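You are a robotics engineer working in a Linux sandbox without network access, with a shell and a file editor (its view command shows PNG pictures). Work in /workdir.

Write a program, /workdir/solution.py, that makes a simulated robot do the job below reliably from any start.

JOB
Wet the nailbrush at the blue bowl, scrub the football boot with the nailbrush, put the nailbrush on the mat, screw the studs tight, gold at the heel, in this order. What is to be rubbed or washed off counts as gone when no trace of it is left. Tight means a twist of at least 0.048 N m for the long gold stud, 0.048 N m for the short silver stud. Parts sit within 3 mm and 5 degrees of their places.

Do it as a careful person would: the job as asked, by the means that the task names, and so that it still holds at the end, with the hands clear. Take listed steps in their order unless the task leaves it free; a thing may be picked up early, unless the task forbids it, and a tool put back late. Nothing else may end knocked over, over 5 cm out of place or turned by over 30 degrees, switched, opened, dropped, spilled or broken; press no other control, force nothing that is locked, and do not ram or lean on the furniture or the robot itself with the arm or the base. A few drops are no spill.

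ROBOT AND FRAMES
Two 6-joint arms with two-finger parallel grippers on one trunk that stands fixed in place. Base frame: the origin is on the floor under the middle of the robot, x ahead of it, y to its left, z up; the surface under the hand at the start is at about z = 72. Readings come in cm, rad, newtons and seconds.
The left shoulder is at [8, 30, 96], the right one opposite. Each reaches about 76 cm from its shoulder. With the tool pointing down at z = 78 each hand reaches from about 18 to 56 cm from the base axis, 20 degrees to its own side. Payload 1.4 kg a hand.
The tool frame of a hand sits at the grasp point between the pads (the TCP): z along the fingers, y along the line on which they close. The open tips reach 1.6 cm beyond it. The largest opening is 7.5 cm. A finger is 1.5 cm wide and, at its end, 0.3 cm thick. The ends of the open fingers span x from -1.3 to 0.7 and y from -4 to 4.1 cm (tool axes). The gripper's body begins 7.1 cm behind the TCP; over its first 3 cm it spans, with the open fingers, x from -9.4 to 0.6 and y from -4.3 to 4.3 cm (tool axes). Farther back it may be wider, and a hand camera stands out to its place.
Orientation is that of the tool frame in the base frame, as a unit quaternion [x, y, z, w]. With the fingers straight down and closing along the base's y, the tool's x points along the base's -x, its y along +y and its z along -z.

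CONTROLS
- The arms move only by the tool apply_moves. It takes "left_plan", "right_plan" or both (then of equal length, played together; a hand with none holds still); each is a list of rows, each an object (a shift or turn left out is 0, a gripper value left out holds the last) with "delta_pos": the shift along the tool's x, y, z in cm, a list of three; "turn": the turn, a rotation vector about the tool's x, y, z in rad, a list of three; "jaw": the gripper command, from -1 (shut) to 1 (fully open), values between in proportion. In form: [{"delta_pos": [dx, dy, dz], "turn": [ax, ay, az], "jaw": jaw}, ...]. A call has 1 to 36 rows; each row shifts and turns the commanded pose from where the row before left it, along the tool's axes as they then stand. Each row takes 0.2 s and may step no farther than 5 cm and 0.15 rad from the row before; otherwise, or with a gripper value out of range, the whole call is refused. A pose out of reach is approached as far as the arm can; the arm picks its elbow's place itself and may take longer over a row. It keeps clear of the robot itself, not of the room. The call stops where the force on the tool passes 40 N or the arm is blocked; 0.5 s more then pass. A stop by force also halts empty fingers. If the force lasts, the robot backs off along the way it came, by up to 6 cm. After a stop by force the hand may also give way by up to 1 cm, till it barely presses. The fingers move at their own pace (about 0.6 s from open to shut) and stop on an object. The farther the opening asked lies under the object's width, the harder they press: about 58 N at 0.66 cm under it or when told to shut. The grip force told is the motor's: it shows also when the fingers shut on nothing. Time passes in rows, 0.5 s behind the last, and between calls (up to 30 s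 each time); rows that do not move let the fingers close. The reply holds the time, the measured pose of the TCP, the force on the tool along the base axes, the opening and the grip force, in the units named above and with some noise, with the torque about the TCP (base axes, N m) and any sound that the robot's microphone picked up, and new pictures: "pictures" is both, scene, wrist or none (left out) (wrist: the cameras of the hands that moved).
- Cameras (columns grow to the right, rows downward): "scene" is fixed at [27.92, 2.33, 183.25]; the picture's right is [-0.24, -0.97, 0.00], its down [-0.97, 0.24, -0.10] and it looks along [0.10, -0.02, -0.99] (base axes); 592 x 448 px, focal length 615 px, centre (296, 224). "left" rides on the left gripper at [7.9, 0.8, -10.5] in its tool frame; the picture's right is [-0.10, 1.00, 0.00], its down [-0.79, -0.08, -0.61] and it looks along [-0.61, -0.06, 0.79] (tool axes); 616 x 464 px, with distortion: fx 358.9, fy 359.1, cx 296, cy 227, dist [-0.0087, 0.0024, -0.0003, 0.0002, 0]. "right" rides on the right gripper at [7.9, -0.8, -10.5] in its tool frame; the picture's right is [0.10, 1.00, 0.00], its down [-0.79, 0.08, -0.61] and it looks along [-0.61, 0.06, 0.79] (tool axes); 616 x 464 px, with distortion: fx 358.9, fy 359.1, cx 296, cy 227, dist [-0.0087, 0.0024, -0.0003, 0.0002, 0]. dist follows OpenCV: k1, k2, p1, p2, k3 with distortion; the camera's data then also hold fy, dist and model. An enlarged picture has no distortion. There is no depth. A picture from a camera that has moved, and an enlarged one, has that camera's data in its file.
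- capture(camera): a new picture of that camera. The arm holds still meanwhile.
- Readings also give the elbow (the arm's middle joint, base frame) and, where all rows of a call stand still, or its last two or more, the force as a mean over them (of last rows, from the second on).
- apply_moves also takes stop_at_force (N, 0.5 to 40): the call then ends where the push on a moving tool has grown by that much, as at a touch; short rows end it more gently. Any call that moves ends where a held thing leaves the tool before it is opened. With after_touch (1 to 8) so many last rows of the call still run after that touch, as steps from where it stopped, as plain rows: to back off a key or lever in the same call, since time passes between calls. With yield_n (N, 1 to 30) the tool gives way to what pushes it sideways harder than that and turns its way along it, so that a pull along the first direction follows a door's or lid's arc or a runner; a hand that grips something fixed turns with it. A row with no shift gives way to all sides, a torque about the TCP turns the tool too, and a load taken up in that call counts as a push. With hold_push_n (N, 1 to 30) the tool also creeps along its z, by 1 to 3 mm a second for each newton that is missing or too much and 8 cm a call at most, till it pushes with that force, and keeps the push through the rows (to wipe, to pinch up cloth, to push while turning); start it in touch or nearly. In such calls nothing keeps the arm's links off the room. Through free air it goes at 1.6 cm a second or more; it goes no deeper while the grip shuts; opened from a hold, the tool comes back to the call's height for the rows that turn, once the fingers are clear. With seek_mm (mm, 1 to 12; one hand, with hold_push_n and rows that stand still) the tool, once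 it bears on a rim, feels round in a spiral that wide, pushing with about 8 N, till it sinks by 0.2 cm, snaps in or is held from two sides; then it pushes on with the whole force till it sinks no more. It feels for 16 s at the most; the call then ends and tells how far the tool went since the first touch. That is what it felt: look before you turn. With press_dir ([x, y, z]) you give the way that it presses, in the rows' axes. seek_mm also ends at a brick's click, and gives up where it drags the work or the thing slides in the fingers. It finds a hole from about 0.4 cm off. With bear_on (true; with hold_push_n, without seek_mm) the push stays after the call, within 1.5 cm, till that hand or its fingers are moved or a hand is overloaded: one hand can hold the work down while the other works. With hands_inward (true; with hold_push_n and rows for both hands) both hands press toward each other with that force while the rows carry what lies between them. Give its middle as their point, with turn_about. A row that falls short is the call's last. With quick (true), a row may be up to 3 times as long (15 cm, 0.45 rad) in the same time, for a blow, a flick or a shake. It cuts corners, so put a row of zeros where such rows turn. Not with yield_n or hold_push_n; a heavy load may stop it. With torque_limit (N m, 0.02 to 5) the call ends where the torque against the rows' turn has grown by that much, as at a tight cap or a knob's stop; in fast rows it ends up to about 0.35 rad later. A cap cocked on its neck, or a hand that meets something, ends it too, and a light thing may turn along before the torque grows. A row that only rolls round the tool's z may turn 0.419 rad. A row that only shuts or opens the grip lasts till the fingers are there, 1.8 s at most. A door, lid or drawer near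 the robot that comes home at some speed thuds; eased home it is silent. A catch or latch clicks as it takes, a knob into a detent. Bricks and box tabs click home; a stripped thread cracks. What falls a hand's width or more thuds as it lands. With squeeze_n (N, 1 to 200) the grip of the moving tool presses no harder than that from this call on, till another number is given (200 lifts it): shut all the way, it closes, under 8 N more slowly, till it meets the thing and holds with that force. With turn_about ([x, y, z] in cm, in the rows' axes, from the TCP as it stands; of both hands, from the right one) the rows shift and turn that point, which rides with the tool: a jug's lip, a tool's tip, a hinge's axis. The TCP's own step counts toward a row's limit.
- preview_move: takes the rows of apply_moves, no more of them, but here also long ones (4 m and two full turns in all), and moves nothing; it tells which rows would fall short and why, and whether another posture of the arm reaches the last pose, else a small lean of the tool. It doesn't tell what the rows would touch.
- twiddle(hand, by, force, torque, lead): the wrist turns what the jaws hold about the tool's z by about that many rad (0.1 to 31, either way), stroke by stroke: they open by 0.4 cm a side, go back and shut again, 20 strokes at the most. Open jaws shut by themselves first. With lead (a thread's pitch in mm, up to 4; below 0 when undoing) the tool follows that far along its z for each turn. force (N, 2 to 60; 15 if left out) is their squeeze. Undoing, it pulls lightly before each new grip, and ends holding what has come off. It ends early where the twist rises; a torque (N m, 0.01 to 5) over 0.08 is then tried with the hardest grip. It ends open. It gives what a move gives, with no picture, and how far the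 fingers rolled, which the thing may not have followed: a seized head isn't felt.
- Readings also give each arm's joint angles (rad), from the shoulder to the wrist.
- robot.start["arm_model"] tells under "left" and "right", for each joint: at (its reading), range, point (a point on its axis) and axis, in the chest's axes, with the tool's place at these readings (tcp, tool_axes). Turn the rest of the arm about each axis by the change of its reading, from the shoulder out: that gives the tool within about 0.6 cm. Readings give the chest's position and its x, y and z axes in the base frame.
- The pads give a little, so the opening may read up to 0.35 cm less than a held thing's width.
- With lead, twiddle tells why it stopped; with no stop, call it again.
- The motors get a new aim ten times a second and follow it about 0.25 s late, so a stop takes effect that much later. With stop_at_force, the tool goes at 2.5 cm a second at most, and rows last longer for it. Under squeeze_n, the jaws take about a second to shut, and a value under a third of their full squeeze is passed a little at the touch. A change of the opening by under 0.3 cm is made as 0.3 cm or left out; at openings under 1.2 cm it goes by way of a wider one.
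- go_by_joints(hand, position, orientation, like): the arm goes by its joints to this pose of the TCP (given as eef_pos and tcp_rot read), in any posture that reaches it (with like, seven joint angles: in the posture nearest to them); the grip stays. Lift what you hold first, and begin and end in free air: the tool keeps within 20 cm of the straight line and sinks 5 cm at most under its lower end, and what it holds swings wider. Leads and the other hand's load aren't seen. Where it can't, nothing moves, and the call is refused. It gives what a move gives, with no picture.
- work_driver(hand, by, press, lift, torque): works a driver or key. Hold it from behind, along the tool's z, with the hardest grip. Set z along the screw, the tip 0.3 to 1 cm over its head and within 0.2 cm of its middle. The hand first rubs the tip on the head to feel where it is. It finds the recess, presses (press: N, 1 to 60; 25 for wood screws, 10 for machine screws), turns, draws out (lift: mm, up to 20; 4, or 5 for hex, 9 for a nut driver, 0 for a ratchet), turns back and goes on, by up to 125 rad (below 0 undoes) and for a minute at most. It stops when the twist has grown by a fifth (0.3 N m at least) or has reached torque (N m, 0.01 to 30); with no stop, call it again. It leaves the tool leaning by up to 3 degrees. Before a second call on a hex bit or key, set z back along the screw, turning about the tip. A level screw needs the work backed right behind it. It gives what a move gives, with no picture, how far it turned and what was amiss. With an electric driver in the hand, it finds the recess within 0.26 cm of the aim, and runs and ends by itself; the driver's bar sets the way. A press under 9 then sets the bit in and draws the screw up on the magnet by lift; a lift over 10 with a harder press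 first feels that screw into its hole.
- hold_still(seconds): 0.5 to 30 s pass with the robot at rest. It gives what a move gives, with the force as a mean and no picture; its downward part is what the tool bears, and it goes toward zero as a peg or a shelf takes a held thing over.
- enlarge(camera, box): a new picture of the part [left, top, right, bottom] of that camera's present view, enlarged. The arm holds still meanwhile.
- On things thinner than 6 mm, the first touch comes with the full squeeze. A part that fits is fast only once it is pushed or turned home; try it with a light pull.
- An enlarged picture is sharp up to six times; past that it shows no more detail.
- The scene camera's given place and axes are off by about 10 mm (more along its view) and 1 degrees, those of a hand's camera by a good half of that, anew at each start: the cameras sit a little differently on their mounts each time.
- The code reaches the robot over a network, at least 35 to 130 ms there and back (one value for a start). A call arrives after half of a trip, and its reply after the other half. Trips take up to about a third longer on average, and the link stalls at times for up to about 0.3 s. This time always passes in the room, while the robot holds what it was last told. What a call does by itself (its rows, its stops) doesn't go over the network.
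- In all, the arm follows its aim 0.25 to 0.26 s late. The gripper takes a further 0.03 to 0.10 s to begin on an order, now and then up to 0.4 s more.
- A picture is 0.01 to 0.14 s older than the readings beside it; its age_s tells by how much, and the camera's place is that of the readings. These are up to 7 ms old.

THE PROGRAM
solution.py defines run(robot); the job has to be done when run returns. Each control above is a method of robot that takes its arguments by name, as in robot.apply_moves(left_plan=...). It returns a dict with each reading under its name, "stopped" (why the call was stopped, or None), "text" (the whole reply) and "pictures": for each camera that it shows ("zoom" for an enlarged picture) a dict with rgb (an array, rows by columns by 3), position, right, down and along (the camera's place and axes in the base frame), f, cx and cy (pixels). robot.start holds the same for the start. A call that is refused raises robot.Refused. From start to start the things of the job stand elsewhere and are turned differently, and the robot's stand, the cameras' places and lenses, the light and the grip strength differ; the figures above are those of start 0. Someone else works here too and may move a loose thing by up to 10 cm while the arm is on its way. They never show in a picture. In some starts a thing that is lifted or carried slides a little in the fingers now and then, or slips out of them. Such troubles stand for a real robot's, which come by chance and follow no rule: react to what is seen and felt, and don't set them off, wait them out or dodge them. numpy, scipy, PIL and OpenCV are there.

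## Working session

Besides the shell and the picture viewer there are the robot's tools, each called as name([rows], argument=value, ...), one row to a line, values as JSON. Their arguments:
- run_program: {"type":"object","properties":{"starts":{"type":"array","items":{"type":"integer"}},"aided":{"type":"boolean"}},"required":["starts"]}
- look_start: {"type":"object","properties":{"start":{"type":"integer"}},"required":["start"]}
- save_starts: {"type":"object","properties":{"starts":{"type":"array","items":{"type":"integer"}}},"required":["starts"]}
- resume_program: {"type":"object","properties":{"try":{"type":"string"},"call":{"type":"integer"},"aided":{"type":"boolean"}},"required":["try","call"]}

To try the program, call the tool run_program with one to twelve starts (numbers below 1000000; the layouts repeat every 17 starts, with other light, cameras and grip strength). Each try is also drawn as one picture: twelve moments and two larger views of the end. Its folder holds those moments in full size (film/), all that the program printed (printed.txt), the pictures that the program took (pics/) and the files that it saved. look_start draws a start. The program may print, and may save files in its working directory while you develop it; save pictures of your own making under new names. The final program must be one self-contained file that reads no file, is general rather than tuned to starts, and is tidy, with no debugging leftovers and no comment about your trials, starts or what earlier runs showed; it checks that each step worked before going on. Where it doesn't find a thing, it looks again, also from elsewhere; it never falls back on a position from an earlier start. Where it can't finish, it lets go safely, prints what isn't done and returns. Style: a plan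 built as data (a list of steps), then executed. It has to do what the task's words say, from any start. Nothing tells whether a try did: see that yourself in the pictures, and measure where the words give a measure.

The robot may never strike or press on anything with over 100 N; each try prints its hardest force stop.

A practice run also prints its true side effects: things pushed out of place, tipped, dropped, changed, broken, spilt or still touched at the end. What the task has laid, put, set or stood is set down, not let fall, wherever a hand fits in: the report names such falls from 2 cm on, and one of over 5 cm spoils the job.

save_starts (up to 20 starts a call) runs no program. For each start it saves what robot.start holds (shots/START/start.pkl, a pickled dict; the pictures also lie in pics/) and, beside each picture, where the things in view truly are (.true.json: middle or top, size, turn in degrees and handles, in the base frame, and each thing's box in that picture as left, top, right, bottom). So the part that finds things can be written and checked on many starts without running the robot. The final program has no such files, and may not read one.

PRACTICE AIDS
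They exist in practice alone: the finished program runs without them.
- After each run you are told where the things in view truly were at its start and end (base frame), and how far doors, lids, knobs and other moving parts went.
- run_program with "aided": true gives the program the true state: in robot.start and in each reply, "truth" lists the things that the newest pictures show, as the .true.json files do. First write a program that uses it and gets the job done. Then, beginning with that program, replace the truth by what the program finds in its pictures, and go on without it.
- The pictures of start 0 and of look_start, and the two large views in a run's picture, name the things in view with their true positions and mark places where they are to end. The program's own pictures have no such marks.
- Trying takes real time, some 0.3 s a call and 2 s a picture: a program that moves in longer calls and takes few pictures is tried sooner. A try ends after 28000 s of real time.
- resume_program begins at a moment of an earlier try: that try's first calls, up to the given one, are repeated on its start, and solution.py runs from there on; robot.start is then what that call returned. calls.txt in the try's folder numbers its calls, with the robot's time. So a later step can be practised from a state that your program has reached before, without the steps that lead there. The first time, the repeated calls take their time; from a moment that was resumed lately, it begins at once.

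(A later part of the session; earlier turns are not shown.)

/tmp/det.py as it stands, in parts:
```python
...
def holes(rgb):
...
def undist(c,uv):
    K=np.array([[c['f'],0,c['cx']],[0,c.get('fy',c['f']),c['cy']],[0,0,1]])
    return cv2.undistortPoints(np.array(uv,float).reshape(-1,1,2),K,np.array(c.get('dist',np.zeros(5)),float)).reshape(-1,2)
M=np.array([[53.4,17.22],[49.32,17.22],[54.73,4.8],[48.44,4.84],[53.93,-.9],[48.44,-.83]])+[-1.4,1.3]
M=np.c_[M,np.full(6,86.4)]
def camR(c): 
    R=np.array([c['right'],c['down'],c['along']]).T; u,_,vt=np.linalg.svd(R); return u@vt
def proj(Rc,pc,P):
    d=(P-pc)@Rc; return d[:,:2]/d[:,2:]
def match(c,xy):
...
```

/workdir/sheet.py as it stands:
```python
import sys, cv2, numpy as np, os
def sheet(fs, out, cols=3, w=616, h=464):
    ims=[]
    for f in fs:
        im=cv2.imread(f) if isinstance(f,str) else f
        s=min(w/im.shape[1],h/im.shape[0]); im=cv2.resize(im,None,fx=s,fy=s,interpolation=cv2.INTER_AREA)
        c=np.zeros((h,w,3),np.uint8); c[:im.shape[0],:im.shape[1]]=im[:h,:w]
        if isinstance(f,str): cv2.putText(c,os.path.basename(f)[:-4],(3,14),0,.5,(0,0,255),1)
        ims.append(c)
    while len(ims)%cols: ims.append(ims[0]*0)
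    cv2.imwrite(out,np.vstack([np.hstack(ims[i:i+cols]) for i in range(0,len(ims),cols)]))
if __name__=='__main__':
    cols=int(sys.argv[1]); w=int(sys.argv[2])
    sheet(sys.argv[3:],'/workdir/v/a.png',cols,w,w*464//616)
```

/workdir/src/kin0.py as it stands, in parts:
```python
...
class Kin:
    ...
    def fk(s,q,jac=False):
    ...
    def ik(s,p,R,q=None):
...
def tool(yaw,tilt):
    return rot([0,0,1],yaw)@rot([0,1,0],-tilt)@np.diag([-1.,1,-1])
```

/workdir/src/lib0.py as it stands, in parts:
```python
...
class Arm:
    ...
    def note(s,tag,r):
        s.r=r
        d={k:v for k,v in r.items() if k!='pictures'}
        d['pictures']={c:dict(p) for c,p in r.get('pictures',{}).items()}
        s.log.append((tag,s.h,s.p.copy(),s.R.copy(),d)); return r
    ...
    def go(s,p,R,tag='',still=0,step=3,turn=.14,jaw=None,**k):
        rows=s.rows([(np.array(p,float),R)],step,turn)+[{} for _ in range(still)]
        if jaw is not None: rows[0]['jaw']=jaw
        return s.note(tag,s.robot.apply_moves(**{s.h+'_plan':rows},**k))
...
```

```bash
cd /workdir && cat > solution.py <<'EOF'
import sys; sys.path.insert(0,'/workdir/src')
from lib0 import *
def px(c,p):
    d=np.array(p)-c['position']; z=d@c['along']; return c['cx']+c['f']*(d@c['right'])/z,c['cy']+c['f']*(d@c['down'])/z
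def run(robot):
    log=[]; t0=time.time()
    T=robot.start['truth']
    boot=np.array([t['centre'] for t in T if t['name']=='football boot'][0])
    try:
        L=Arm(robot,'left',log);Rr=Arm(robot,'right',log)
        def zoom(A,u,v,w,tag):
            h=w*464/616
            u=np.clip(u,w/2,616-w/2);v=np.clip(v,h/2,464-h/2)
            A.note(tag,robot.enlarge(camera=A.h,box=[float(u-w/2),float(v-h/2),float(u+w/2),float(v+h/2)]))
        for A in (L,Rr):
            A.go(A.p+[0,0,6],A.R,'up')
        def view(A,target,yaw,tilt,dist,row):
            R=tool(yaw,tilt); sg=1 if A.h=='left' else -1
            ang=np.radians(37.6)+np.arctan((row-227)/359)
            look=R@np.array([-np.sin(ang),-.06*sg,np.cos(ang)])
            cam=np.array(target)-look*dist
            p=cam-R@[7.9,.8*sg,-10.5]
            if p[2]<90.5 or cam[2]<93 or p[0]<22 or A.K.ik(p,R) is None: return None
            return p,R
        rng=np.random.default_rng(2)
        for A in (L,Rr):
            studs=[t for t in T if 'stud' in t['name'] and (t['centre'][1]>3)==(A is L)]
            for t in studs:
                for side in (-1,1):
                    for k in range(300):
                        c=t['centre'];az=np.arctan2(c[1]-A.K.pt[0][1],c[0]-6)
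                        v=view(A,c,az+side*rng.uniform(.3,.9),rng.uniform(-.2,.3),rng.uniform(24,32),rng.uniform(90,160))
                        if v: break
                    else: continue
                    r=A.go(*v,'sview',still=3,step=4.5,pictures='wrist')
                    u,v=px(r['pictures'][A.h],c)
                    zoom(A,u,v,130,('stud',t))
            n=0
            for k in range(2000):
                c=boot+[-6,0,0];az=np.arctan2(c[1]-A.K.pt[0][1],c[0]-6)
                v=view(A,c,az+rng.uniform(-.7,.7),rng.uniform(-.2,.5),rng.uniform(24,34),rng.uniform(90,130))
                if v:
                    A.go(*v,'view',still=3,step=4.5,pictures='wrist');n+=1
                    if n==5:break
            if A is Rr:
                for t in T:
                    if t['name'] in('nailbrush','blue bowl'):
                      for side in (-1,1):
                        for k in range(300):
                            c=t['centre'];az=np.arctan2(c[1]-A.K.pt[0][1],c[0]-6)
                            v=view(A,c,az+side*rng.uniform(.2,.7),rng.uniform(-.2,.7),rng.uniform(24,36),rng.uniform(90,130))
                            if v: break
                        else: continue
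                        A.go(*v,(t['name'],t),still=3,step=4.5,pictures='wrist')
            sg=1 if A is L else -1
            A.go([36,30*sg if A is L else -15,93],tool(0,-.2),'home',step=4.5)
            for j in (1,0,-.6):
                A.go(A.p,A.R,'jaw',jaw=j,still=2)
                zoom(A,296,195,270 if j==1 else 170,'tips')
            A.go([36,32*sg,95],tool(0,0),'home',step=4.5,jaw=1)
    finally:
        pickle.dump(log,open('log.pkl','wb')); print(time.time()-t0)
EOF
```

```text
(no output)
```

run_program(starts=[0,20,21,22,23,24,27,28,29,31,32,33], aided=true)

```text
start 0: the program ran to its end; ended at 84 s after 56 calls; force stops 0; side effects: none; picture: runs/005_start0/film.png
truly, at the start (base frame, cm): nailbrush middle [37.1, -24.2, 74.1], turned 94.0 degrees; blue bowl middle [54.9, -23.9, 74.5], turned -18.0 degrees; football boot middle [50.0, 9.0, 82.0], turned -90.0 degrees; mat top [36.5, -25.0, 72.3], turned -90.0 degrees; long gold stud middle [40.4, 15.7, 74.1], turned -122.0 degrees; long gold stud middle [28.1, 5.3, 72.8], turned 9.0 degrees; short silver stud middle [35.8, 26.9, 73.9], turned 66.0 degrees; short silver stud middle [37.5, 11.5, 74.3], turned -39.0 degrees; short silver stud middle [41.5, 4.5, 73.9], turned 89.0 degrees; short silver stud middle [42.5, -9.2, 73.9], turned 153.0 degrees; iron shoe last middle [50.0, 9.0, 79.0], turned -90.0 degrees; small green work board middle [45.0, 9.0, 72.9], turned -90.0 degrees; leaflet middle [80.9, 43.5, 85.3], turned -90.0 degrees
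truly, at the end (base frame, cm): nailbrush middle [37.1, -24.2, 74.1], turned 94.0 degrees; blue bowl middle [54.9, -23.9, 74.5], turned -18.0 degrees; football boot middle [50.0, 9.0, 82.0], turned -90.0 degrees; mat top [36.5, -25.0, 72.3], turned -90.0 degrees; long gold stud middle [40.4, 15.7, 74.1], turned -122.0 degrees; long gold stud middle [28.1, 5.3, 72.8], turned 9.0 degrees; short silver stud middle [35.8, 26.9, 73.9], turned 66.0 degrees; short silver stud middle [37.5, 11.5, 74.3], turned -39.0 degrees; short silver stud middle [41.5, 4.5, 73.9], turned 89.0 degrees; short silver stud middle [42.5, -9.2, 73.9], turned 153.0 degrees; iron shoe last middle [50.0, 9.0, 79.0], turned -90.0 degrees; small green work board middle [45.0, 9.0, 72.9], turned -90.0 degrees
85.89844918251038

start 20: the program ran to its end; ended at 83 s after 56 calls; force stops 0; side effects: none; picture: runs/005_start20/film.png
truly, at the start (base frame, cm): nailbrush middle [38.0, -23.5, 74.1], turned 91.0 degrees; blue bowl middle [58.7, -20.3, 74.5], turned -5.0 degrees; football boot middle [50.0, 14.0, 82.0], turned -90.0 degrees; mat top [36.5, -20.0, 72.3], turned -90.0 degrees; long gold stud middle [33.5, 24.5, 73.8], turned -76.0 degrees; long gold stud middle [40.5, 8.6, 74.1], turned -23.0 degrees; short silver stud middle [35.3, 30.7, 73.9], turned -113.0 degrees; short silver stud middle [39.5, 19.3, 73.9], turned 62.0 degrees; short silver stud middle [35.4, 2.2, 73.8], turned 48.0 degrees; short silver stud middle [48.4, -1.2, 73.9], turned -46.0 degrees; iron shoe last middle [50.0, 14.0, 79.0], turned -90.0 degrees; small green work board middle [45.0, 14.0, 72.9], turned -90.0 degrees
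truly, at the end (base frame, cm): nailbrush middle [38.0, -23.5, 74.1], turned 91.0 degrees; blue bowl middle [58.7, -20.3, 74.5], turned -5.0 degrees; football boot middle [50.0, 14.0, 82.0], turned -90.0 degrees; mat top [36.5, -20.0, 72.3], turned -90.0 degrees; long gold stud middle [33.5, 24.5, 73.8], turned -76.0 degrees; long gold stud middle [40.5, 8.6, 74.1], turned -23.0 degrees; short silver stud middle [35.3, 30.7, 73.9], turned -113.0 degrees; short silver stud middle [39.5, 19.3, 73.9], turned 62.0 degrees; short silver stud middle [35.4, 2.2, 73.8], turned 48.0 degrees; short silver stud middle [48.4, -1.2, 73.9], turned -46.0 degrees; iron shoe last middle [50.0, 14.0, 79.0], turned -90.0 degrees; small green work board middle [45.0, 14.0, 72.9], turned -90.0 degrees
88.97363924980164

start 21: the program ran to its end; ended at 98 s after 51 calls; force stops 0; side effects: none; picture: runs/005_start21/film.png
truly, at the start (base frame, cm): nailbrush middle [42.9, -14.5, 74.1], turned -25.0 degrees; blue bowl middle [70.3, -14.5, 74.5], turned -104.0 degrees; football boot middle [60.0, 19.0, 82.0], turned -90.0 degrees; mat top [46.5, -15.0, 72.3], turned -90.0 degrees; long gold stud middle [52.2, 33.4, 74.1], turned -178.0 degrees; long gold stud middle [44.9, 15.6, 74.1], turned 124.0 degrees; short silver stud middle [37.1, 38.7, 72.8], turned 124.0 degrees; short silver stud middle [45.2, 22.2, 73.9], turned 110.0 degrees; short silver stud middle [47.5, 11.5, 74.3], turned -22.0 degrees; short silver stud middle [44.2, 5.9, 73.9], turned 123.0 degrees; small green work board middle [55.0, 19.0, 72.9], turned -90.0 degrees; iron shoe last middle [60.0, 19.0, 79.0], turned -90.0 degrees
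truly, at the end (base frame, cm): nailbrush middle [42.9, -14.5, 74.1], turned -25.0 degrees; blue bowl middle [70.3, -14.5, 74.5], turned -104.0 degrees; football boot middle [60.0, 19.0, 82.0], turned -90.0 degrees; mat top [46.5, -15.0, 72.3], turned -90.0 degrees; long gold stud middle [52.2, 33.4, 74.1], turned -178.0 degrees; long gold stud middle [44.9, 15.6, 74.1], turned 124.0 degrees; short silver stud middle [37.1, 38.7, 72.8], turned 124.0 degrees; short silver stud middle [45.2, 22.2, 73.9], turned 110.0 degrees; short silver stud middle [47.5, 11.5, 74.3], turned -22.0 degrees; short silver stud middle [44.2, 5.9, 73.9], turned 123.0 degrees; small green work board middle [55.0, 19.0, 72.9], turned -90.0 degrees; iron shoe last middle [60.0, 19.0, 79.0], turned -90.0 degrees
111.30932998657227

start 22: the program ran to its end; ended at 82 s after 56 calls; force stops 0; side effects: none; picture: runs/005_start22/film.png
truly, at the start (base frame, cm): nailbrush middle [35.1, -18.9, 74.1], turned 28.0 degrees; blue bowl middle [51.5, -18.5, 74.5], turned 93.0 degrees; football boot middle [50.0, 14.0, 82.0], turned -90.0 degrees; mat top [36.5, -20.0, 72.3], turned -90.0 degrees; long gold stud middle [32.2, 24.1, 74.1], turned -54.0 degrees; long gold stud middle [39.8, 8.4, 74.1], turned 130.0 degrees; short silver stud middle [36.3, 29.4, 73.9], turned 139.0 degrees; short silver stud middle [40.3, 20.3, 73.7], turned 79.0 degrees; short silver stud middle [32.7, 6.8, 73.9], turned -57.0 degrees; short silver stud middle [41.9, 1.4, 73.9], turned -159.0 degrees; iron shoe last middle [50.0, 14.0, 79.0], turned -90.0 degrees; small green work board middle [45.0, 14.0, 72.9], turned -90.0 degrees; leaflet middle [80.9, 48.5, 85.3], turned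 -90.0 degrees
truly, at the end (base frame, cm): nailbrush middle [35.1, -18.9, 74.1], turned 28.0 degrees; blue bowl middle [51.5, -18.5, 74.5], turned 93.0 degrees; football boot middle [50.0, 14.0, 82.0], turned -90.0 degrees; mat top [36.5, -20.0, 72.3], turned -90.0 degrees; long gold stud middle [32.2, 24.1, 74.1], turned -54.0 degrees; long gold stud middle [39.8, 8.4, 74.1], turned 130.0 degrees; short silver stud middle [36.3, 29.4, 73.9], turned 139.0 degrees; short silver stud middle [40.3, 20.3, 73.7], turned 79.0 degrees; short silver stud middle [32.7, 6.8, 73.9], turned -57.0 degrees; short silver stud middle [41.9, 1.4, 73.9], turned -159.0 degrees; iron shoe last middle [50.0, 14.0, 79.0], turned -90.0 degrees; small green work board middle [45.0, 14.0, 72.9], turned -90.0 degrees
89.60290288925171

start 23: the program ran to its end; ended at 83 s after 56 calls; force stops 0; side effects: none; picture: runs/005_start23/film.png
truly, at the start (base frame, cm): nailbrush middle [46.8, -19.3, 74.1], turned 119.0 degrees; blue bowl middle [62.5, -22.9, 74.5], turned -143.0 degrees; football boot middle [55.0, 14.0, 82.0], turned -90.0 degrees; mat top [41.5, -20.0, 72.3], turned -90.0 degrees; long gold stud middle [35.0, 19.6, 72.8], turned 99.0 degrees; long gold stud middle [39.0, 11.7, 74.1], turned 87.0 degrees; short silver stud middle [38.3, 27.0, 73.9], turned 23.0 degrees; short silver stud middle [42.5, 16.5, 74.3], turned -39.0 degrees; short silver stud middle [34.8, 6.8, 72.9], turned -121.0 degrees; short silver stud middle [41.4, -2.5, 73.9], turned -140.0 degrees; iron shoe last middle [55.0, 14.0, 79.0], turned -90.0 degrees; small green work board middle [50.0, 14.0, 72.9], turned -90.0 degrees
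truly, at the end (base frame, cm): nailbrush middle [46.8, -19.3, 74.1], turned 119.0 degrees; blue bowl middle [62.5, -22.9, 74.5], turned -143.0 degrees; football boot middle [55.0, 14.0, 82.0], turned -90.0 degrees; mat top [41.5, -20.0, 72.3], turned -90.0 degrees; long gold stud middle [35.0, 19.6, 72.8], turned 99.0 degrees; long gold stud middle [39.0, 11.7, 74.1], turned 87.0 degrees; short silver stud middle [38.3, 27.0, 73.9], turned 23.0 degrees; short silver stud middle [42.5, 16.5, 74.3], turned -39.0 degrees; short silver stud middle [34.8, 6.8, 72.9], turned -121.0 degrees; short silver stud middle [41.4, -2.5, 73.9], turned -140.0 degrees; iron shoe last middle [55.0, 14.0, 79.0], turned -90.0 degrees; small green work board middle [50.0, 14.0, 72.9], turned -90.0 degrees
86.89853119850159

start 24: the program ran to its end; ended at 85 s after 56 calls; force stops 0; side effects: none; picture: runs/005_start24/film.png
truly, at the start (base frame, cm): nailbrush middle [31.2, -10.4, 74.1], turned -70.0 degrees; blue bowl middle [51.6, -13.8, 74.5], turned 90.0 degrees; football boot middle [50.0, 19.0, 82.0], turned -90.0 degrees; mat top [36.5, -15.0, 72.3], turned -90.0 degrees; long gold stud middle [37.5, 26.5, 74.5], turned -90.0 degrees; long gold stud middle [33.4, 16.3, 74.1], turned -130.0 degrees; short silver stud middle [28.8, 34.4, 73.0], turned 55.0 degrees; short silver stud middle [40.0, 18.0, 73.9], turned 82.0 degrees; short silver stud middle [30.9, 10.9, 73.0], turned -142.0 degrees; short silver stud middle [36.2, -0.3, 73.9], turned 11.0 degrees; iron shoe last middle [50.0, 19.0, 79.0], turned -90.0 degrees; small green work board middle [45.0, 19.0, 72.9], turned -90.0 degrees
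truly, at the end (base frame, cm): nailbrush middle [31.2, -10.4, 74.1], turned -70.0 degrees; blue bowl middle [51.6, -13.8, 74.5], turned 90.0 degrees; football boot middle [50.0, 19.0, 82.0], turned -90.0 degrees; mat top [36.5, -15.0, 72.3], turned -90.0 degrees; long gold stud middle [37.5, 26.5, 74.5], turned -90.0 degrees; long gold stud middle [33.4, 16.3, 74.1], turned -130.0 degrees; short silver stud middle [28.8, 34.4, 73.0], turned 55.0 degrees; short silver stud middle [40.0, 18.0, 73.9], turned 82.0 degrees; short silver stud middle [30.9, 10.9, 73.0], turned -142.0 degrees; short silver stud middle [36.2, -0.3, 73.9], turned 11.0 degrees; iron shoe last middle [50.0, 19.0, 79.0], turned -90.0 degrees; small green work board middle [45.0, 19.0, 72.9], turned -90.0 degrees
89.39231371879578

start 27: the program ran to its end; ended at 86 s after 56 calls; force stops 0; side effects: none; picture: runs/005_start27/film.png
truly, at the start (base frame, cm): nailbrush middle [44.0, -20.1, 74.1], turned -69.0 degrees; blue bowl middle [58.6, -23.8, 74.5], turned -49.0 degrees; football boot middle [60.0, 9.0, 82.0], turned -90.0 degrees; mat top [46.5, -25.0, 72.3], turned -90.0 degrees; long gold stud middle [39.4, 16.0, 72.8], turned -117.0 degrees; long gold stud middle [51.6, 4.3, 74.1], turned -42.0 degrees; short silver stud middle [37.4, 30.5, 72.8], turned 27.0 degrees; short silver stud middle [51.7, 11.3, 73.9], turned 140.0 degrees; short silver stud middle [42.9, 1.0, 73.9], turned -115.0 degrees; short silver stud middle [48.3, -7.5, 73.9], turned 60.0 degrees; small green work board middle [55.0, 9.0, 72.9], turned -90.0 degrees; iron shoe last middle [60.0, 9.0, 79.0], turned -90.0 degrees
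truly, at the end (base frame, cm): nailbrush middle [44.0, -20.1, 74.1], turned -69.0 degrees; blue bowl middle [58.6, -23.8, 74.5], turned -49.0 degrees; football boot middle [60.0, 9.0, 82.0], turned -90.0 degrees; mat top [46.5, -25.0, 72.3], turned -90.0 degrees; long gold stud middle [39.4, 16.0, 72.8], turned -117.0 degrees; long gold stud middle [51.6, 4.3, 74.1], turned -42.0 degrees; short silver stud middle [37.4, 30.5, 72.8], turned 27.0 degrees; short silver stud middle [51.7, 11.3, 73.9], turned 140.0 degrees; short silver stud middle [42.9, 1.0, 73.9], turned -115.0 degrees; short silver stud middle [48.3, -7.5, 73.9], turned 60.0 degrees; small green work board middle [55.0, 9.0, 72.9], turned -90.0 degrees; iron shoe last middle [60.0, 9.0, 79.0], turned -90.0 degrees
91.83692598342896

start 28: the program ran to its end; ended at 82 s after 52 calls; force stops 0; side effects: none; picture: runs/005_start28/film.png
truly, at the start (base frame, cm): nailbrush middle [34.8, -30.1, 74.1], turned 14.0 degrees; blue bowl middle [51.3, -22.0, 74.5], turned 88.0 degrees; football boot middle [50.0, 9.0, 82.0], turned -90.0 degrees; mat top [36.5, -25.0, 72.3], turned -90.0 degrees; long gold stud middle [29.7, 18.5, 72.9], turned 67.0 degrees; long gold stud middle [33.2, 4.1, 74.1], turned -130.0 degrees; short silver stud middle [40.9, 21.5, 73.9], turned -79.0 degrees; short silver stud middle [39.7, 11.8, 73.8], turned 56.0 degrees; short silver stud middle [37.3, -10.4, 73.9], turned 137.0 degrees; iron shoe last middle [50.0, 9.0, 79.0], turned -90.0 degrees; small green work board middle [45.0, 9.0, 72.9], turned -90.0 degrees; leaflet middle [80.9, 43.5, 85.3], turned -90.0 degrees
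truly, at the end (base frame, cm): nailbrush middle [34.8, -30.1, 74.1], turned 14.0 degrees; blue bowl middle [51.3, -22.0, 74.5], turned 88.0 degrees; football boot middle [50.0, 9.0, 82.0], turned -90.0 degrees; mat top [36.5, -25.0, 72.3], turned -90.0 degrees; long gold stud middle [29.7, 18.5, 72.9], turned 67.0 degrees; long gold stud middle [33.2, 4.1, 74.1], turned -130.0 degrees; short silver stud middle [40.9, 21.5, 73.9], turned -79.0 degrees; short silver stud middle [39.7, 11.8, 73.8], turned 56.0 degrees; short silver stud middle [42.0, -3.5, 73.9], turned 89.0 degrees; short silver stud middle [37.3, -10.4, 73.9], turned 137.0 degrees; iron shoe last middle [50.0, 9.0, 79.0], turned -90.0 degrees; small green work board middle [45.0, 9.0, 72.9], turned -90.0 degrees
83.85296058654785

start 29: the program ran to its end; ended at 95 s after 56 calls; force stops 0; side effects: none; picture: runs/005_start29/film.png
truly, at the start (base frame, cm): nailbrush middle [40.7, -17.7, 74.1], turned -82.0 degrees; blue bowl middle [55.0, -13.6, 74.5], turned -66.0 degrees; football boot middle [55.0, 19.0, 82.0], turned -90.0 degrees; mat top [41.5, -15.0, 72.3], turned -90.0 degrees; long gold stud middle [45.0, 34.3, 74.1], turned -12.0 degrees; long gold stud middle [45.7, 17.1, 74.1], turned 75.0 degrees; short silver stud middle [44.5, 40.1, 73.9], turned -133.0 degrees; short silver stud middle [37.4, 24.9, 73.9], turned -94.0 degrees; short silver stud middle [33.7, 15.8, 73.0], turned -149.0 degrees; short silver stud middle [37.3, 5.5, 73.9], turned 50.0 degrees; small green work board middle [50.0, 19.0, 72.9], turned -90.0 degrees; iron shoe last middle [55.0, 19.0, 79.0], turned -90.0 degrees
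truly, at the end (base frame, cm): nailbrush middle [40.7, -17.7, 74.1], turned -82.0 degrees; blue bowl middle [55.0, -13.6, 74.5], turned -66.0 degrees; football boot middle [55.0, 19.0, 82.0], turned -90.0 degrees; mat top [41.5, -15.0, 72.3], turned -90.0 degrees; long gold stud middle [45.0, 34.3, 74.1], turned -12.0 degrees; long gold stud middle [45.7, 17.1, 74.1], turned 75.0 degrees; short silver stud middle [44.5, 40.1, 73.9], turned -133.0 degrees; short silver stud middle [37.4, 24.9, 73.9], turned -94.0 degrees; short silver stud middle [33.7, 15.8, 73.0], turned -149.0 degrees; short silver stud middle [37.3, 5.5, 73.9], turned 50.0 degrees; iron shoe last middle [55.0, 19.0, 79.0], turned -90.0 degrees; small green work board middle [50.0, 19.0, 72.9], turned -90.0 degrees
102.9109935760498

start 31: the program ran to its end; ended at 83 s after 56 calls; force stops 0; side effects: none; picture: runs/005_start31/film.png
truly, at the start (base frame, cm): nailbrush middle [40.6, -24.5, 74.1], turned 84.0 degrees; blue bowl middle [62.1, -21.0, 74.5], turned -162.0 degrees; football boot middle [55.0, 14.0, 82.0], turned -90.0 degrees; mat top [41.5, -20.0, 72.3], turned -90.0 degrees; long gold stud middle [40.8, 29.4, 74.0], turned -104.0 degrees; long gold stud middle [33.5, 11.3, 72.8], turned 46.0 degrees; short silver stud middle [39.0, 32.7, 73.9], turned -49.0 degrees; short silver stud middle [35.8, 21.2, 73.0], turned -46.0 degrees; short silver stud middle [37.8, 9.3, 73.9], turned -30.0 degrees; short silver stud middle [39.1, 1.5, 73.9], turned -9.0 degrees; iron shoe last middle [55.0, 14.0, 79.0], turned -90.0 degrees; small green work board middle [50.0, 14.0, 72.9], turned -90.0 degrees
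truly, at the end (base frame, cm): nailbrush middle [40.6, -24.5, 74.1], turned 84.0 degrees; blue bowl middle [62.1, -21.0, 74.5], turned -162.0 degrees; football boot middle [55.0, 14.0, 82.0], turned -90.0 degrees; mat top [41.5, -20.0, 72.3], turned -90.0 degrees; long gold stud middle [40.8, 29.4, 74.0], turned -104.0 degrees; long gold stud middle [33.5, 11.3, 72.8], turned 46.0 degrees; short silver stud middle [39.0, 32.7, 73.9], turned -49.0 degrees; short silver stud middle [35.8, 21.2, 73.0], turned -46.0 degrees; short silver stud middle [37.8, 9.3, 73.9], turned -30.0 degrees; short silver stud middle [39.1, 1.5, 73.9], turned -9.0 degrees; iron shoe last middle [55.0, 14.0, 79.0], turned -90.0 degrees; small green work board middle [50.0, 14.0, 72.9], turned -90.0 degrees
90.97319984436035

start 32: the program ran to its end; ended at 86 s after 56 calls; force stops 0; side effects: none; picture: runs/005_start32/film.png
truly, at the start (base frame, cm): nailbrush middle [29.7, -15.2, 74.1], turned -66.0 degrees; blue bowl middle [54.0, -19.3, 74.5], turned 116.0 degrees; football boot middle [45.0, 19.0, 82.0], turned -90.0 degrees; mat top [31.5, -15.0, 72.3], turned -90.0 degrees; long gold stud middle [37.1, 33.0, 74.1], turned -173.0 degrees; long gold stud middle [28.9, 21.8, 73.8], turned -104.0 degrees; short silver stud middle [41.4, 36.9, 73.9], turned 136.0 degrees; short silver stud middle [36.1, 24.2, 73.9], turned -71.0 degrees; short silver stud middle [37.1, 14.2, 73.9], turned 88.0 degrees; short silver stud middle [31.6, 3.7, 73.9], turned -28.0 degrees; iron shoe last middle [45.0, 19.0, 79.0], turned -90.0 degrees; small green work board middle [40.0, 19.0, 72.9], turned -90.0 degrees; leaflet middle [75.9, 8.5, 85.3], turned -90.0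 degrees; leaflet middle [75.9, 53.5, 85.3], turned -90.0 degrees
truly, at the end (base frame, cm): nailbrush middle [29.7, -15.2, 74.1], turned -66.0 degrees; blue bowl middle [54.0, -19.3, 74.5], turned 116.0 degrees; football boot middle [45.0, 19.0, 82.0], turned -90.0 degrees; mat top [31.5, -15.0, 72.3], turned -90.0 degrees; long gold stud middle [37.1, 33.0, 74.1], turned -173.0 degrees; long gold stud middle [28.9, 21.8, 73.8], turned -104.0 degrees; short silver stud middle [41.4, 36.9, 73.9], turned 136.0 degrees; short silver stud middle [36.1, 24.2, 73.9], turned -71.0 degrees; short silver stud middle [37.1, 14.2, 73.9], turned 88.0 degrees; short silver stud middle [31.6, 3.7, 73.9], turned -28.0 degrees; iron shoe last middle [45.0, 19.0, 79.0], turned -90.0 degrees; small green work board middle [40.0, 19.0, 72.9], turned -90.0 degrees
85.98993802070618

start 33: the program ran to its end; ended at 87 s after 56 calls; force stops 0; side effects: none; picture: runs/005_start33/film.png
truly, at the start (base frame, cm): nailbrush middle [32.6, -16.1, 74.1], turned -132.0 degrees; blue bowl middle [56.5, -16.1, 74.5], turned -14.0 degrees; football boot middle [50.0, 19.0, 82.0], turned -90.0 degrees; mat top [36.5, -15.0, 72.3], turned -90.0 degrees; long gold stud middle [37.5, 26.5, 74.5], turned -90.0 degrees; long gold stud middle [41.2, 18.3, 73.8], turned -117.0 degrees; short silver stud middle [30.5, 29.2, 73.0], turned -74.0 degrees; short silver stud middle [32.1, 21.7, 73.9], turned 23.0 degrees; short silver stud middle [34.6, 15.2, 73.9], turned 133.0 degrees; short silver stud middle [40.1, 7.1, 73.9], turned -108.0 degrees; iron shoe last middle [50.0, 19.0, 79.0], turned -90.0 degrees; small green work board middle [45.0, 19.0, 72.9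], turned -90.0 degrees
truly, at the end (base frame, cm): nailbrush middle [32.6, -16.1, 74.1], turned -132.0 degrees; blue bowl middle [56.5, -16.1, 74.5], turned -14.0 degrees; football boot middle [50.0, 19.0, 82.0], turned -90.0 degrees; mat top [36.5, -15.0, 72.3], turned -90.0 degrees; long gold stud middle [37.5, 26.5, 74.5], turned -90.0 degrees; long gold stud middle [41.2, 18.3, 73.8], turned -117.0 degrees; short silver stud middle [30.5, 29.2, 73.0], turned -74.0 degrees; short silver stud middle [32.1, 21.7, 73.9], turned 23.0 degrees; short silver stud middle [34.6, 15.2, 73.9], turned 133.0 degrees; short silver stud middle [40.1, 7.1, 73.9], turned -108.0 degrees; iron shoe last middle [50.0, 19.0, 79.0], turned -90.0 degrees; small green work board middle [45.0, 19.0, 72.9], turned -90.0 degrees
90.01889181137085
```

```bash
cd /workdir; for d in $(ls -d runs/005*); do tail -1 $d/printed.txt; done; du -sh runs; df -h /workdir
```

```text
85.89844918251038
88.97363924980164
111.30932998657227
89.60290288925171
86.89853119850159
89.39231371879578
91.83692598342896
83.85296058654785
102.9109935760498
90.97319984436035
85.98993802070618
90.01889181137085
892M	runs
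Filesystem      Size  Used Avail Use% Mounted on
/dev/vda        252G  2.3G   79G   3% /
```

```bash
cd /workdir && cat > /tmp/a.py <<'EOF'
import pickle,glob,cv2,numpy as np,sys
sys.path.insert(0,'/workdir')
from sheet import sheet
ims=[]
for d in sorted(glob.glob('runs/005*')):
    for tag,h,p,R,r in pickle.load(open(d+'/log.pkl','rb')):
        if isinstance(tag,tuple) and tag[0]=='stud':
            im=r['pictures']['zoom']['rgb'][:,:,::-1].copy()
            cv2.putText(im,d[-2:]+' t%d'%tag[1]['tilt'],(5,50),0,1.6,(0,0,255),3);ims.append(im)
print(len(ims))
sheet(ims[::2],'v/a.png',9,216,162)
EOF
python3 /tmp/a.py
```

```text
142
```

View /workdir/v/a.png

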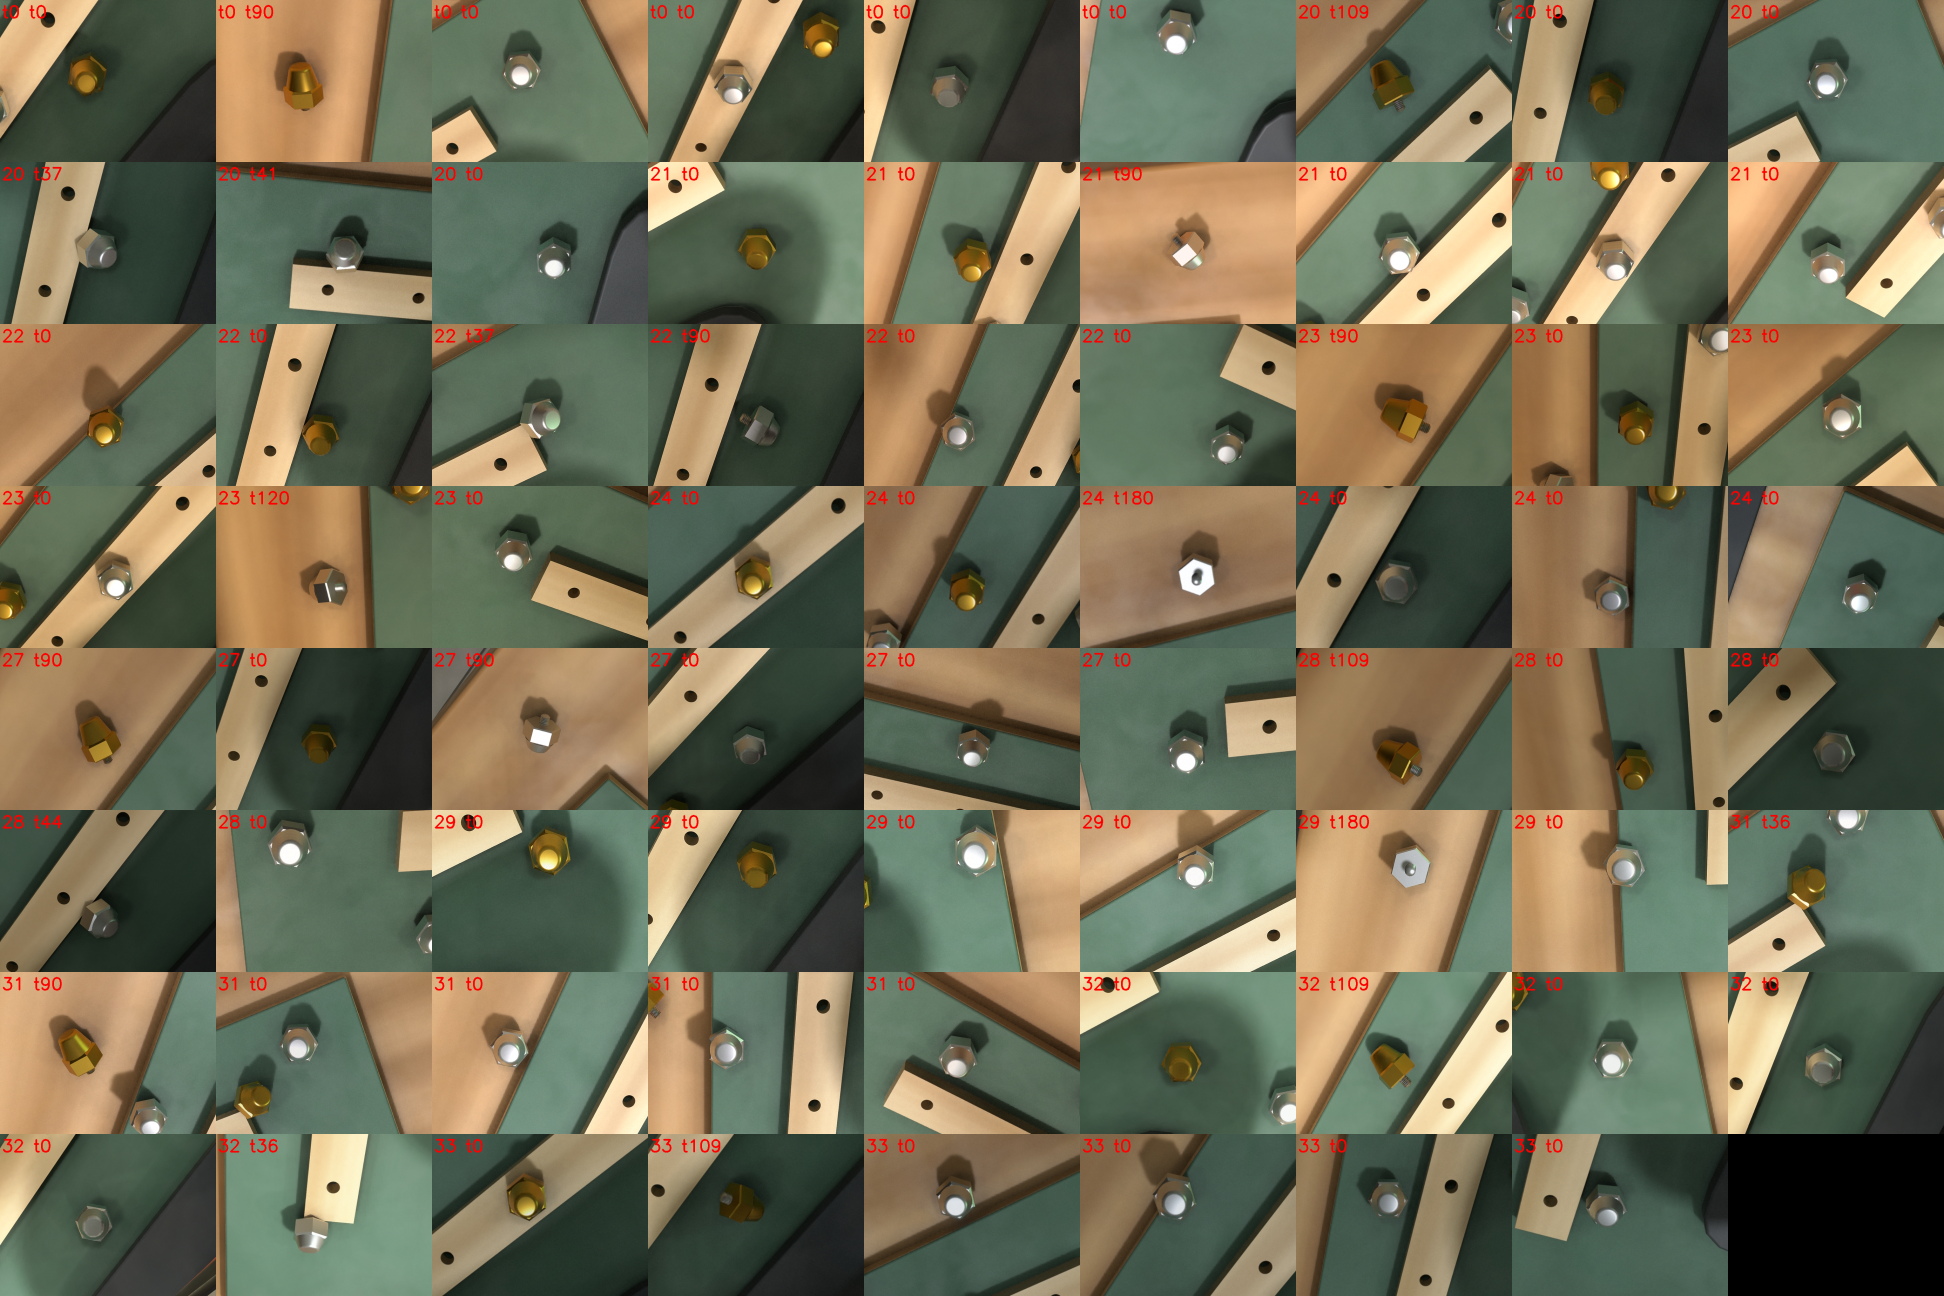

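```bash
cd /workdir && cat > /tmp/a.py <<'EOF'
import pickle,glob,cv2,numpy as np,sys
sys.path.insert(0,'/workdir')
from sheet import sheet
ims=[]
for d in ('runs/005_start0','runs/005_start21'):
    log=pickle.load(open(d+'/log.pkl','rb'))
    tips=[r['pictures']['zoom']['rgb'][:,:,::-1].copy() for tag,h,p,R,r in log if tag=='tips']
    oth=[r['pictures']['right']['rgb'][:,:,::-1].copy() for tag,h,p,R,r in log if isinstance(tag,tuple) and tag[0]!='stud']
    ims+= [tips[0],tips[2] ] if d.endswith('t0') else [tips[3],tips[5]]
    ims+=[oth[0],oth[-1]]
sheet(ims,'v/a.png',4,480,362)
EOF
python3 /tmp/a.py
```

```text
(no output)
```

View /workdir/v/a.png

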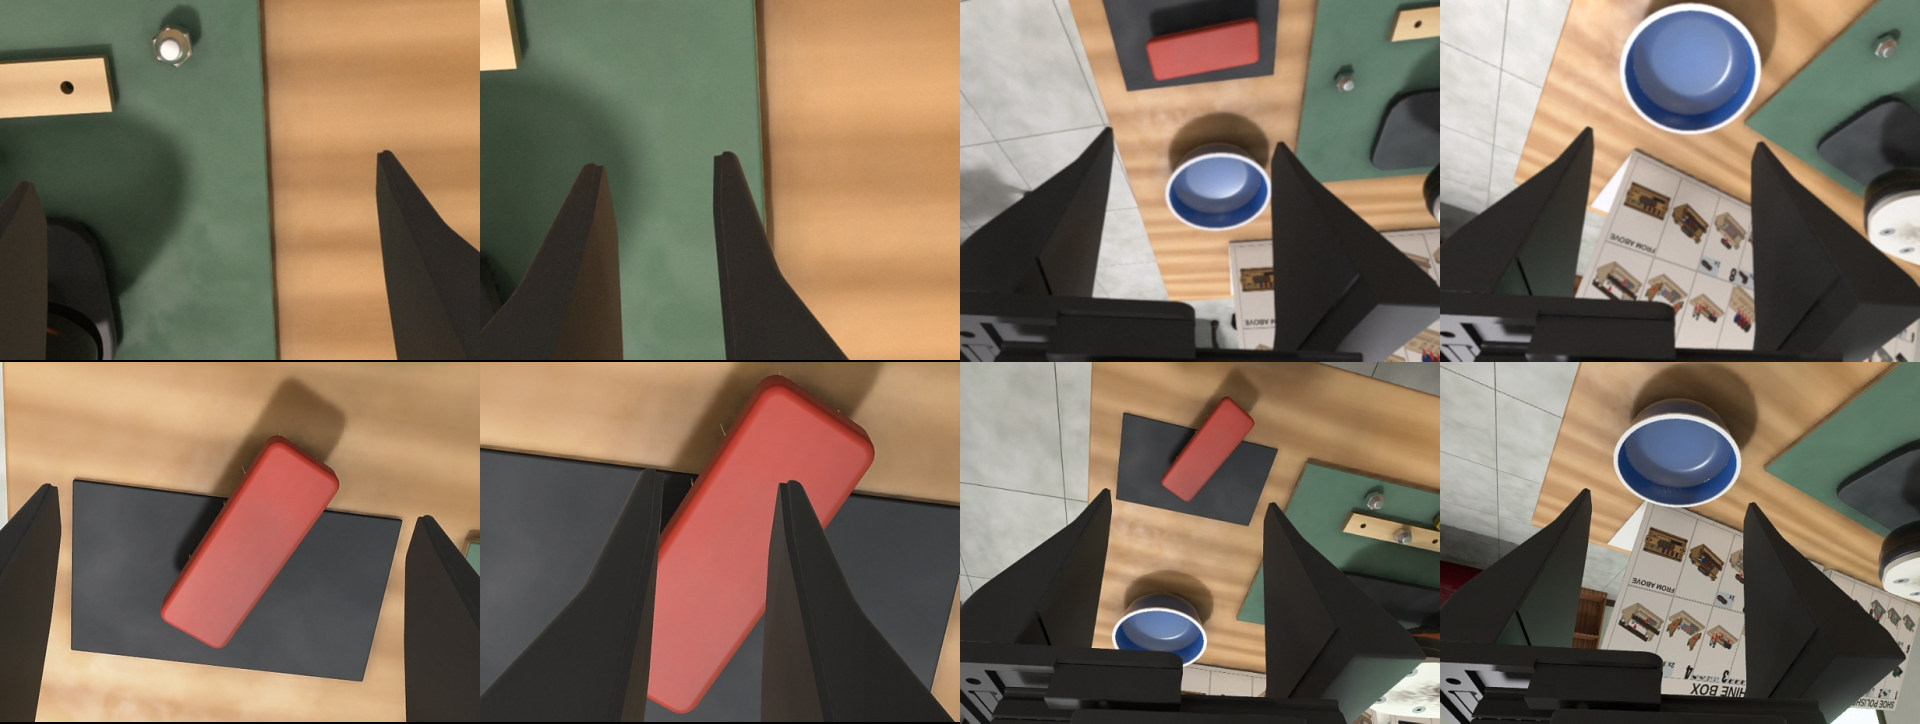

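```bash
cd /workdir && cat > /tmp/ba.py <<'EOF'
import sys,glob,json; sys.path.insert(0,'/workdir/src'); sys.path.insert(0,'/tmp')
from det import *
import det
np.set_printoptions(linewidth=200,suppress=True,precision=3)
_,M2=pickle.load(open('/tmp/obs.pkl','rb'))
S=M2-[50-.2,9+.15,0]
RK=np.array([[-12.5,y,73.8] for y in (-12.5,-7.5,-2.5,2.5,7.5,12.5)])
obs=[]
for d in sorted(glob.glob('runs/005*')):
    st=int(d.split('start')[1])
    T=json.load(open(f'shots/{st%17}/pics/000_scene.true.json'))['things']
    b=np.array([t['centre'] for t in T if t['name']=='football boot'][0])*[1,1,0]
    det.M=S+b
    for n,(tag,h,p,R,r) in enumerate(pickle.load(open(d+'/log.pkl','rb'))):
        if h not in r['pictures']: continue
        c=r['pictures'][h];H=holes(c['rgb'])
        if len(H)<5: continue
        xy=undist(c,H[:,:2]);m=match(c,xy)
        if m is None or m[2].sum()<4: continue
        ids=np.nonzero(m[2])[0];o=dict(st=st,n=n,h=h,b=b,c={k:v for k,v in c.items() if k!='rgb'},ids=ids,xy=xy[m[1][ids]],r={k:v for k,v in r.items() if k!='pictures'},pc=p,Rc=R)
        f=lambda x,P,xy:(proj(Rot.from_rotvec(x[:3]).as_matrix()@camR(o['c']),o['c']['position']+x[3:],P)-xy).ravel()*360
        s=least_squares(f,np.zeros(6),args=((S+b)[ids],o['xy']))
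        if np.abs(s.fun).max()>1 or np.abs(s.x[3:]).max()>3.5: continue
        x=s.x;pr=proj(Rot.from_rotvec(x[:3]).as_matrix()@camR(o['c']),o['c']['position']+x[3:],RK+b)
        D=np.linalg.norm(pr[:,None]-xy[None],axis=2);k=D.argmin(1);ok=D.min(1)<.035
        o['ids']=np.r_[ids,6+np.nonzero(ok)[0]];o['xy']=np.vstack([o['xy'],xy[k[ok]]]);o['x']=x;o['nr']=ok.sum()
        obs.append(o)
print(len(obs))
def pose(o,M):
    f=lambda x:(proj(Rot.from_rotvec(x[:3]).as_matrix()@camR(o['c']),o['c']['position']+x[3:],M[o['ids']]+o['b'])-o['xy']).ravel()*360
    s=least_squares(f,o['x'],method='lm');o['x']=s.x;o['res']=s.fun;return s.fun
V=[o for o in obs if o['nr']>=3 and len(o['ids'])-o['nr']>=5];print(len(V))
def mk(x):
    m=np.vstack([S,RK]);m[:6,:2]+=x[:12].reshape(6,2);m[:6,2]+=x[12];return m
x=np.zeros(13)
for it in range(2):
    s=least_squares(lambda x:np.concatenate([pose(o,mk(x)) for o in V[::2]]),x,diff_step=None,loss='soft_l1',f_scale=.2,max_nfev=10);x=s.x
    print(mk(x)[:6],np.std(s.fun),np.median(np.abs(s.fun)))
    V=[o for o in V if np.abs(pose(o,mk(x))).max()<.7]
for o in obs: pose(o,mk(x))
obs=[o for o in obs if np.abs(o['res']).max()<.7];print(len(obs))
pickle.dump((obs,mk(x)),open('/tmp/obs2.pkl','wb'))
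EOF
python3 /tmp/ba.py
```

```text
92
32
[[ 2.222  9.41  86.386]
 [-1.878  9.443 86.386]
 [ 3.382 -3.035 86.386]
 [-2.897 -3.03  86.386]
 [ 2.489 -8.694 86.386]
 [-2.971 -8.685 86.386]] 0.3209533203221717 0.16322090016740176
[[ 2.226  9.464 86.393]
 [-1.918  9.476 86.393]
 [ 3.43  -3.06  86.393]
 [-2.891 -3.028 86.393]
 [ 2.525 -8.691 86.393]
 [-2.961 -8.673 86.393]] 0.19197363775614942 0.0943996682384407
56
```

```bash
cd /workdir && cat > /tmp/fr.py <<'EOF'
import sys,glob,json; sys.path.insert(0,'/workdir/src'); sys.path.insert(0,'/tmp')
from det import *
np.set_printoptions(linewidth=200,suppress=True,precision=3)
def ikp(K,p,R,q):
    for i in range(8):
        pp,RR,J,_=K.fk(q,True)
        q=q+np.linalg.solve(J,np.r_[p-pp,Rot.from_matrix(R@RR.T).as_rotvec()])
    return q
rows=[];tips={}
for d in sorted(glob.glob('runs/005*')):
    st=int(d.split('start')[1])
    s0=pickle.load(open(f'shots/{st%17}/start.pkl','rb'))
    KK={h:Kin(s0['arm_model'][h],np.array(s0['chest position'])) for h in ('left','right')}
    prev={};mx={}
    for n,(tag,h,p,R,r) in enumerate(pickle.load(open(d+'/log.pkl','rb'))):
        if h in r['pictures']:
            v=r['pictures'][h]['rgb'].max(2); mx[h]=np.maximum(mx.get(h,v),v); tips[(st,h)]=(mx[h],{k:v for k,v in r['pictures'][h].items() if k!='rgb'})
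        if 'zoom' in r['pictures']: continue
        K=KK[h];q=np.array(r[h+'_joint angles'])[K.idx];qc=ikp(K,p,R,q)
        pp,RR,J,P=K.fk(q,True)
        ms=[(0.5*(P[1]+P[2]),1.2,1),(0.5*(P[2]+P[3]),1.0,2),(P[4],.7,3),(pp+RR@[-4,0,-10],.7,5)]
        g=np.array([sum(m*9.8*np.cross(x-P[j],[0,0,-1])@J[3:,j]/100 for x,m,k in ms if k>=j) for j in range(6)])
        if h in prev and tag not in('home','up'): rows.append((st,h=='left',tag=='jaw',q,qc-q,g,q-prev[h]))
        prev[h]=q
pickle.dump(tips,open('/tmp/tips.pkl','wb'))
E=np.array([r[4] for r in rows])*1000;G=np.array([r[5] for r in rows]);D=np.array([r[6] for r in rows]);jaw=np.array([r[2] for r in rows]);ST=np.array([r[0]*2+r[1] for r in rows])
W=300;H=400;im=np.full((H,W*6,3),255,np.uint8)
for j in range(6):
    cv2.line(im,(W*j,H//2),(W*j+W,H//2),(0,0,0));cv2.line(im,(W*j,0),(W*j,H),(0,0,0))
    for y in (-40,-20,20,40): cv2.line(im,(W*j,H//2-4*y),(W*j+W,H//2-4*y),(200,200,200))
    g=G[:,j] if j else np.array([r[3][1] for r in rows]);print(j,g.min(),g.max())
    for e,gg,dd,jj in zip(E[:,j],g,D[:,j],jaw):
        cv2.circle(im,(int(W*j+10+(gg-g.min())/(np.ptp(g)+1e-9)*(W-20)),int(H/2-4*e)),2,(0,160,0) if jj else (0,0,255) if dd>0 else (255,0,0),-1)
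cv2.imwrite('v/a.png',im)
for s in np.unique(ST):
    m=(ST==s)&~jaw
    print(s//2,s%2,[int(np.median(np.abs(E[m,j]))) for j in range(6)],end=' | ')
EOF
python3 /tmp/fr.py
```

```text
0 -0.517 1.098
1 1.5067723667805555 12.155016910076485
2 4.539385675186418 5.561236000498978
3 -0.0960133482111035 0.9288566432755831
4 -0.10777848229123968 0.18536378498056222
5 -0.0007407982658553405 0.0008428083935810599
0 0 [3, 14, 13, 13, 12, 9] | 0 1 [7, 17, 16, 14, 11, 13] | 20 0 [3, 26, 15, 11, 8, 11] | 20 1 [7, 19, 15, 14, 10, 12] | 21 0 [5, 26, 22, 13, 13, 14] | 21 1 [6, 22, 12, 10, 8, 10] | 22 0 [5, 21, 13, 10, 12, 12] | 22 1 [6, 19, 15, 12, 11, 9] | 23 0 [3, 16, 13, 11, 10, 10] | 23 1 [2, 19, 14, 10, 10, 10] | 24 0 [2, 17, 13, 11, 10, 11] | 24 1 [4, 13, 17, 12, 8, 8] | 27 0 [2, 20, 11, 12, 9, 9] | 27 1 [4, 23, 17, 11, 10, 8] | 28 0 [3, 21, 13, 13, 8, 11] | 28 1 [5, 20, 14, 11, 10, 12] | 29 0 [2, 18, 14, 12, 12, 12] | 29 1 [4, 21, 16, 12, 11, 10] | 31 0 [4, 22, 17, 12, 11, 10] | 31 1 [6, 16, 10, 10, 9, 10] | 32 0 [4, 21, 16, 10, 10, 7] | 32 1 [4, 19, 14, 8, 9, 13] | 33 0 [5, 24, 26, 11, 8, 9] | 33 1 [5, 16, 18, 11, 9, 11] | 
```

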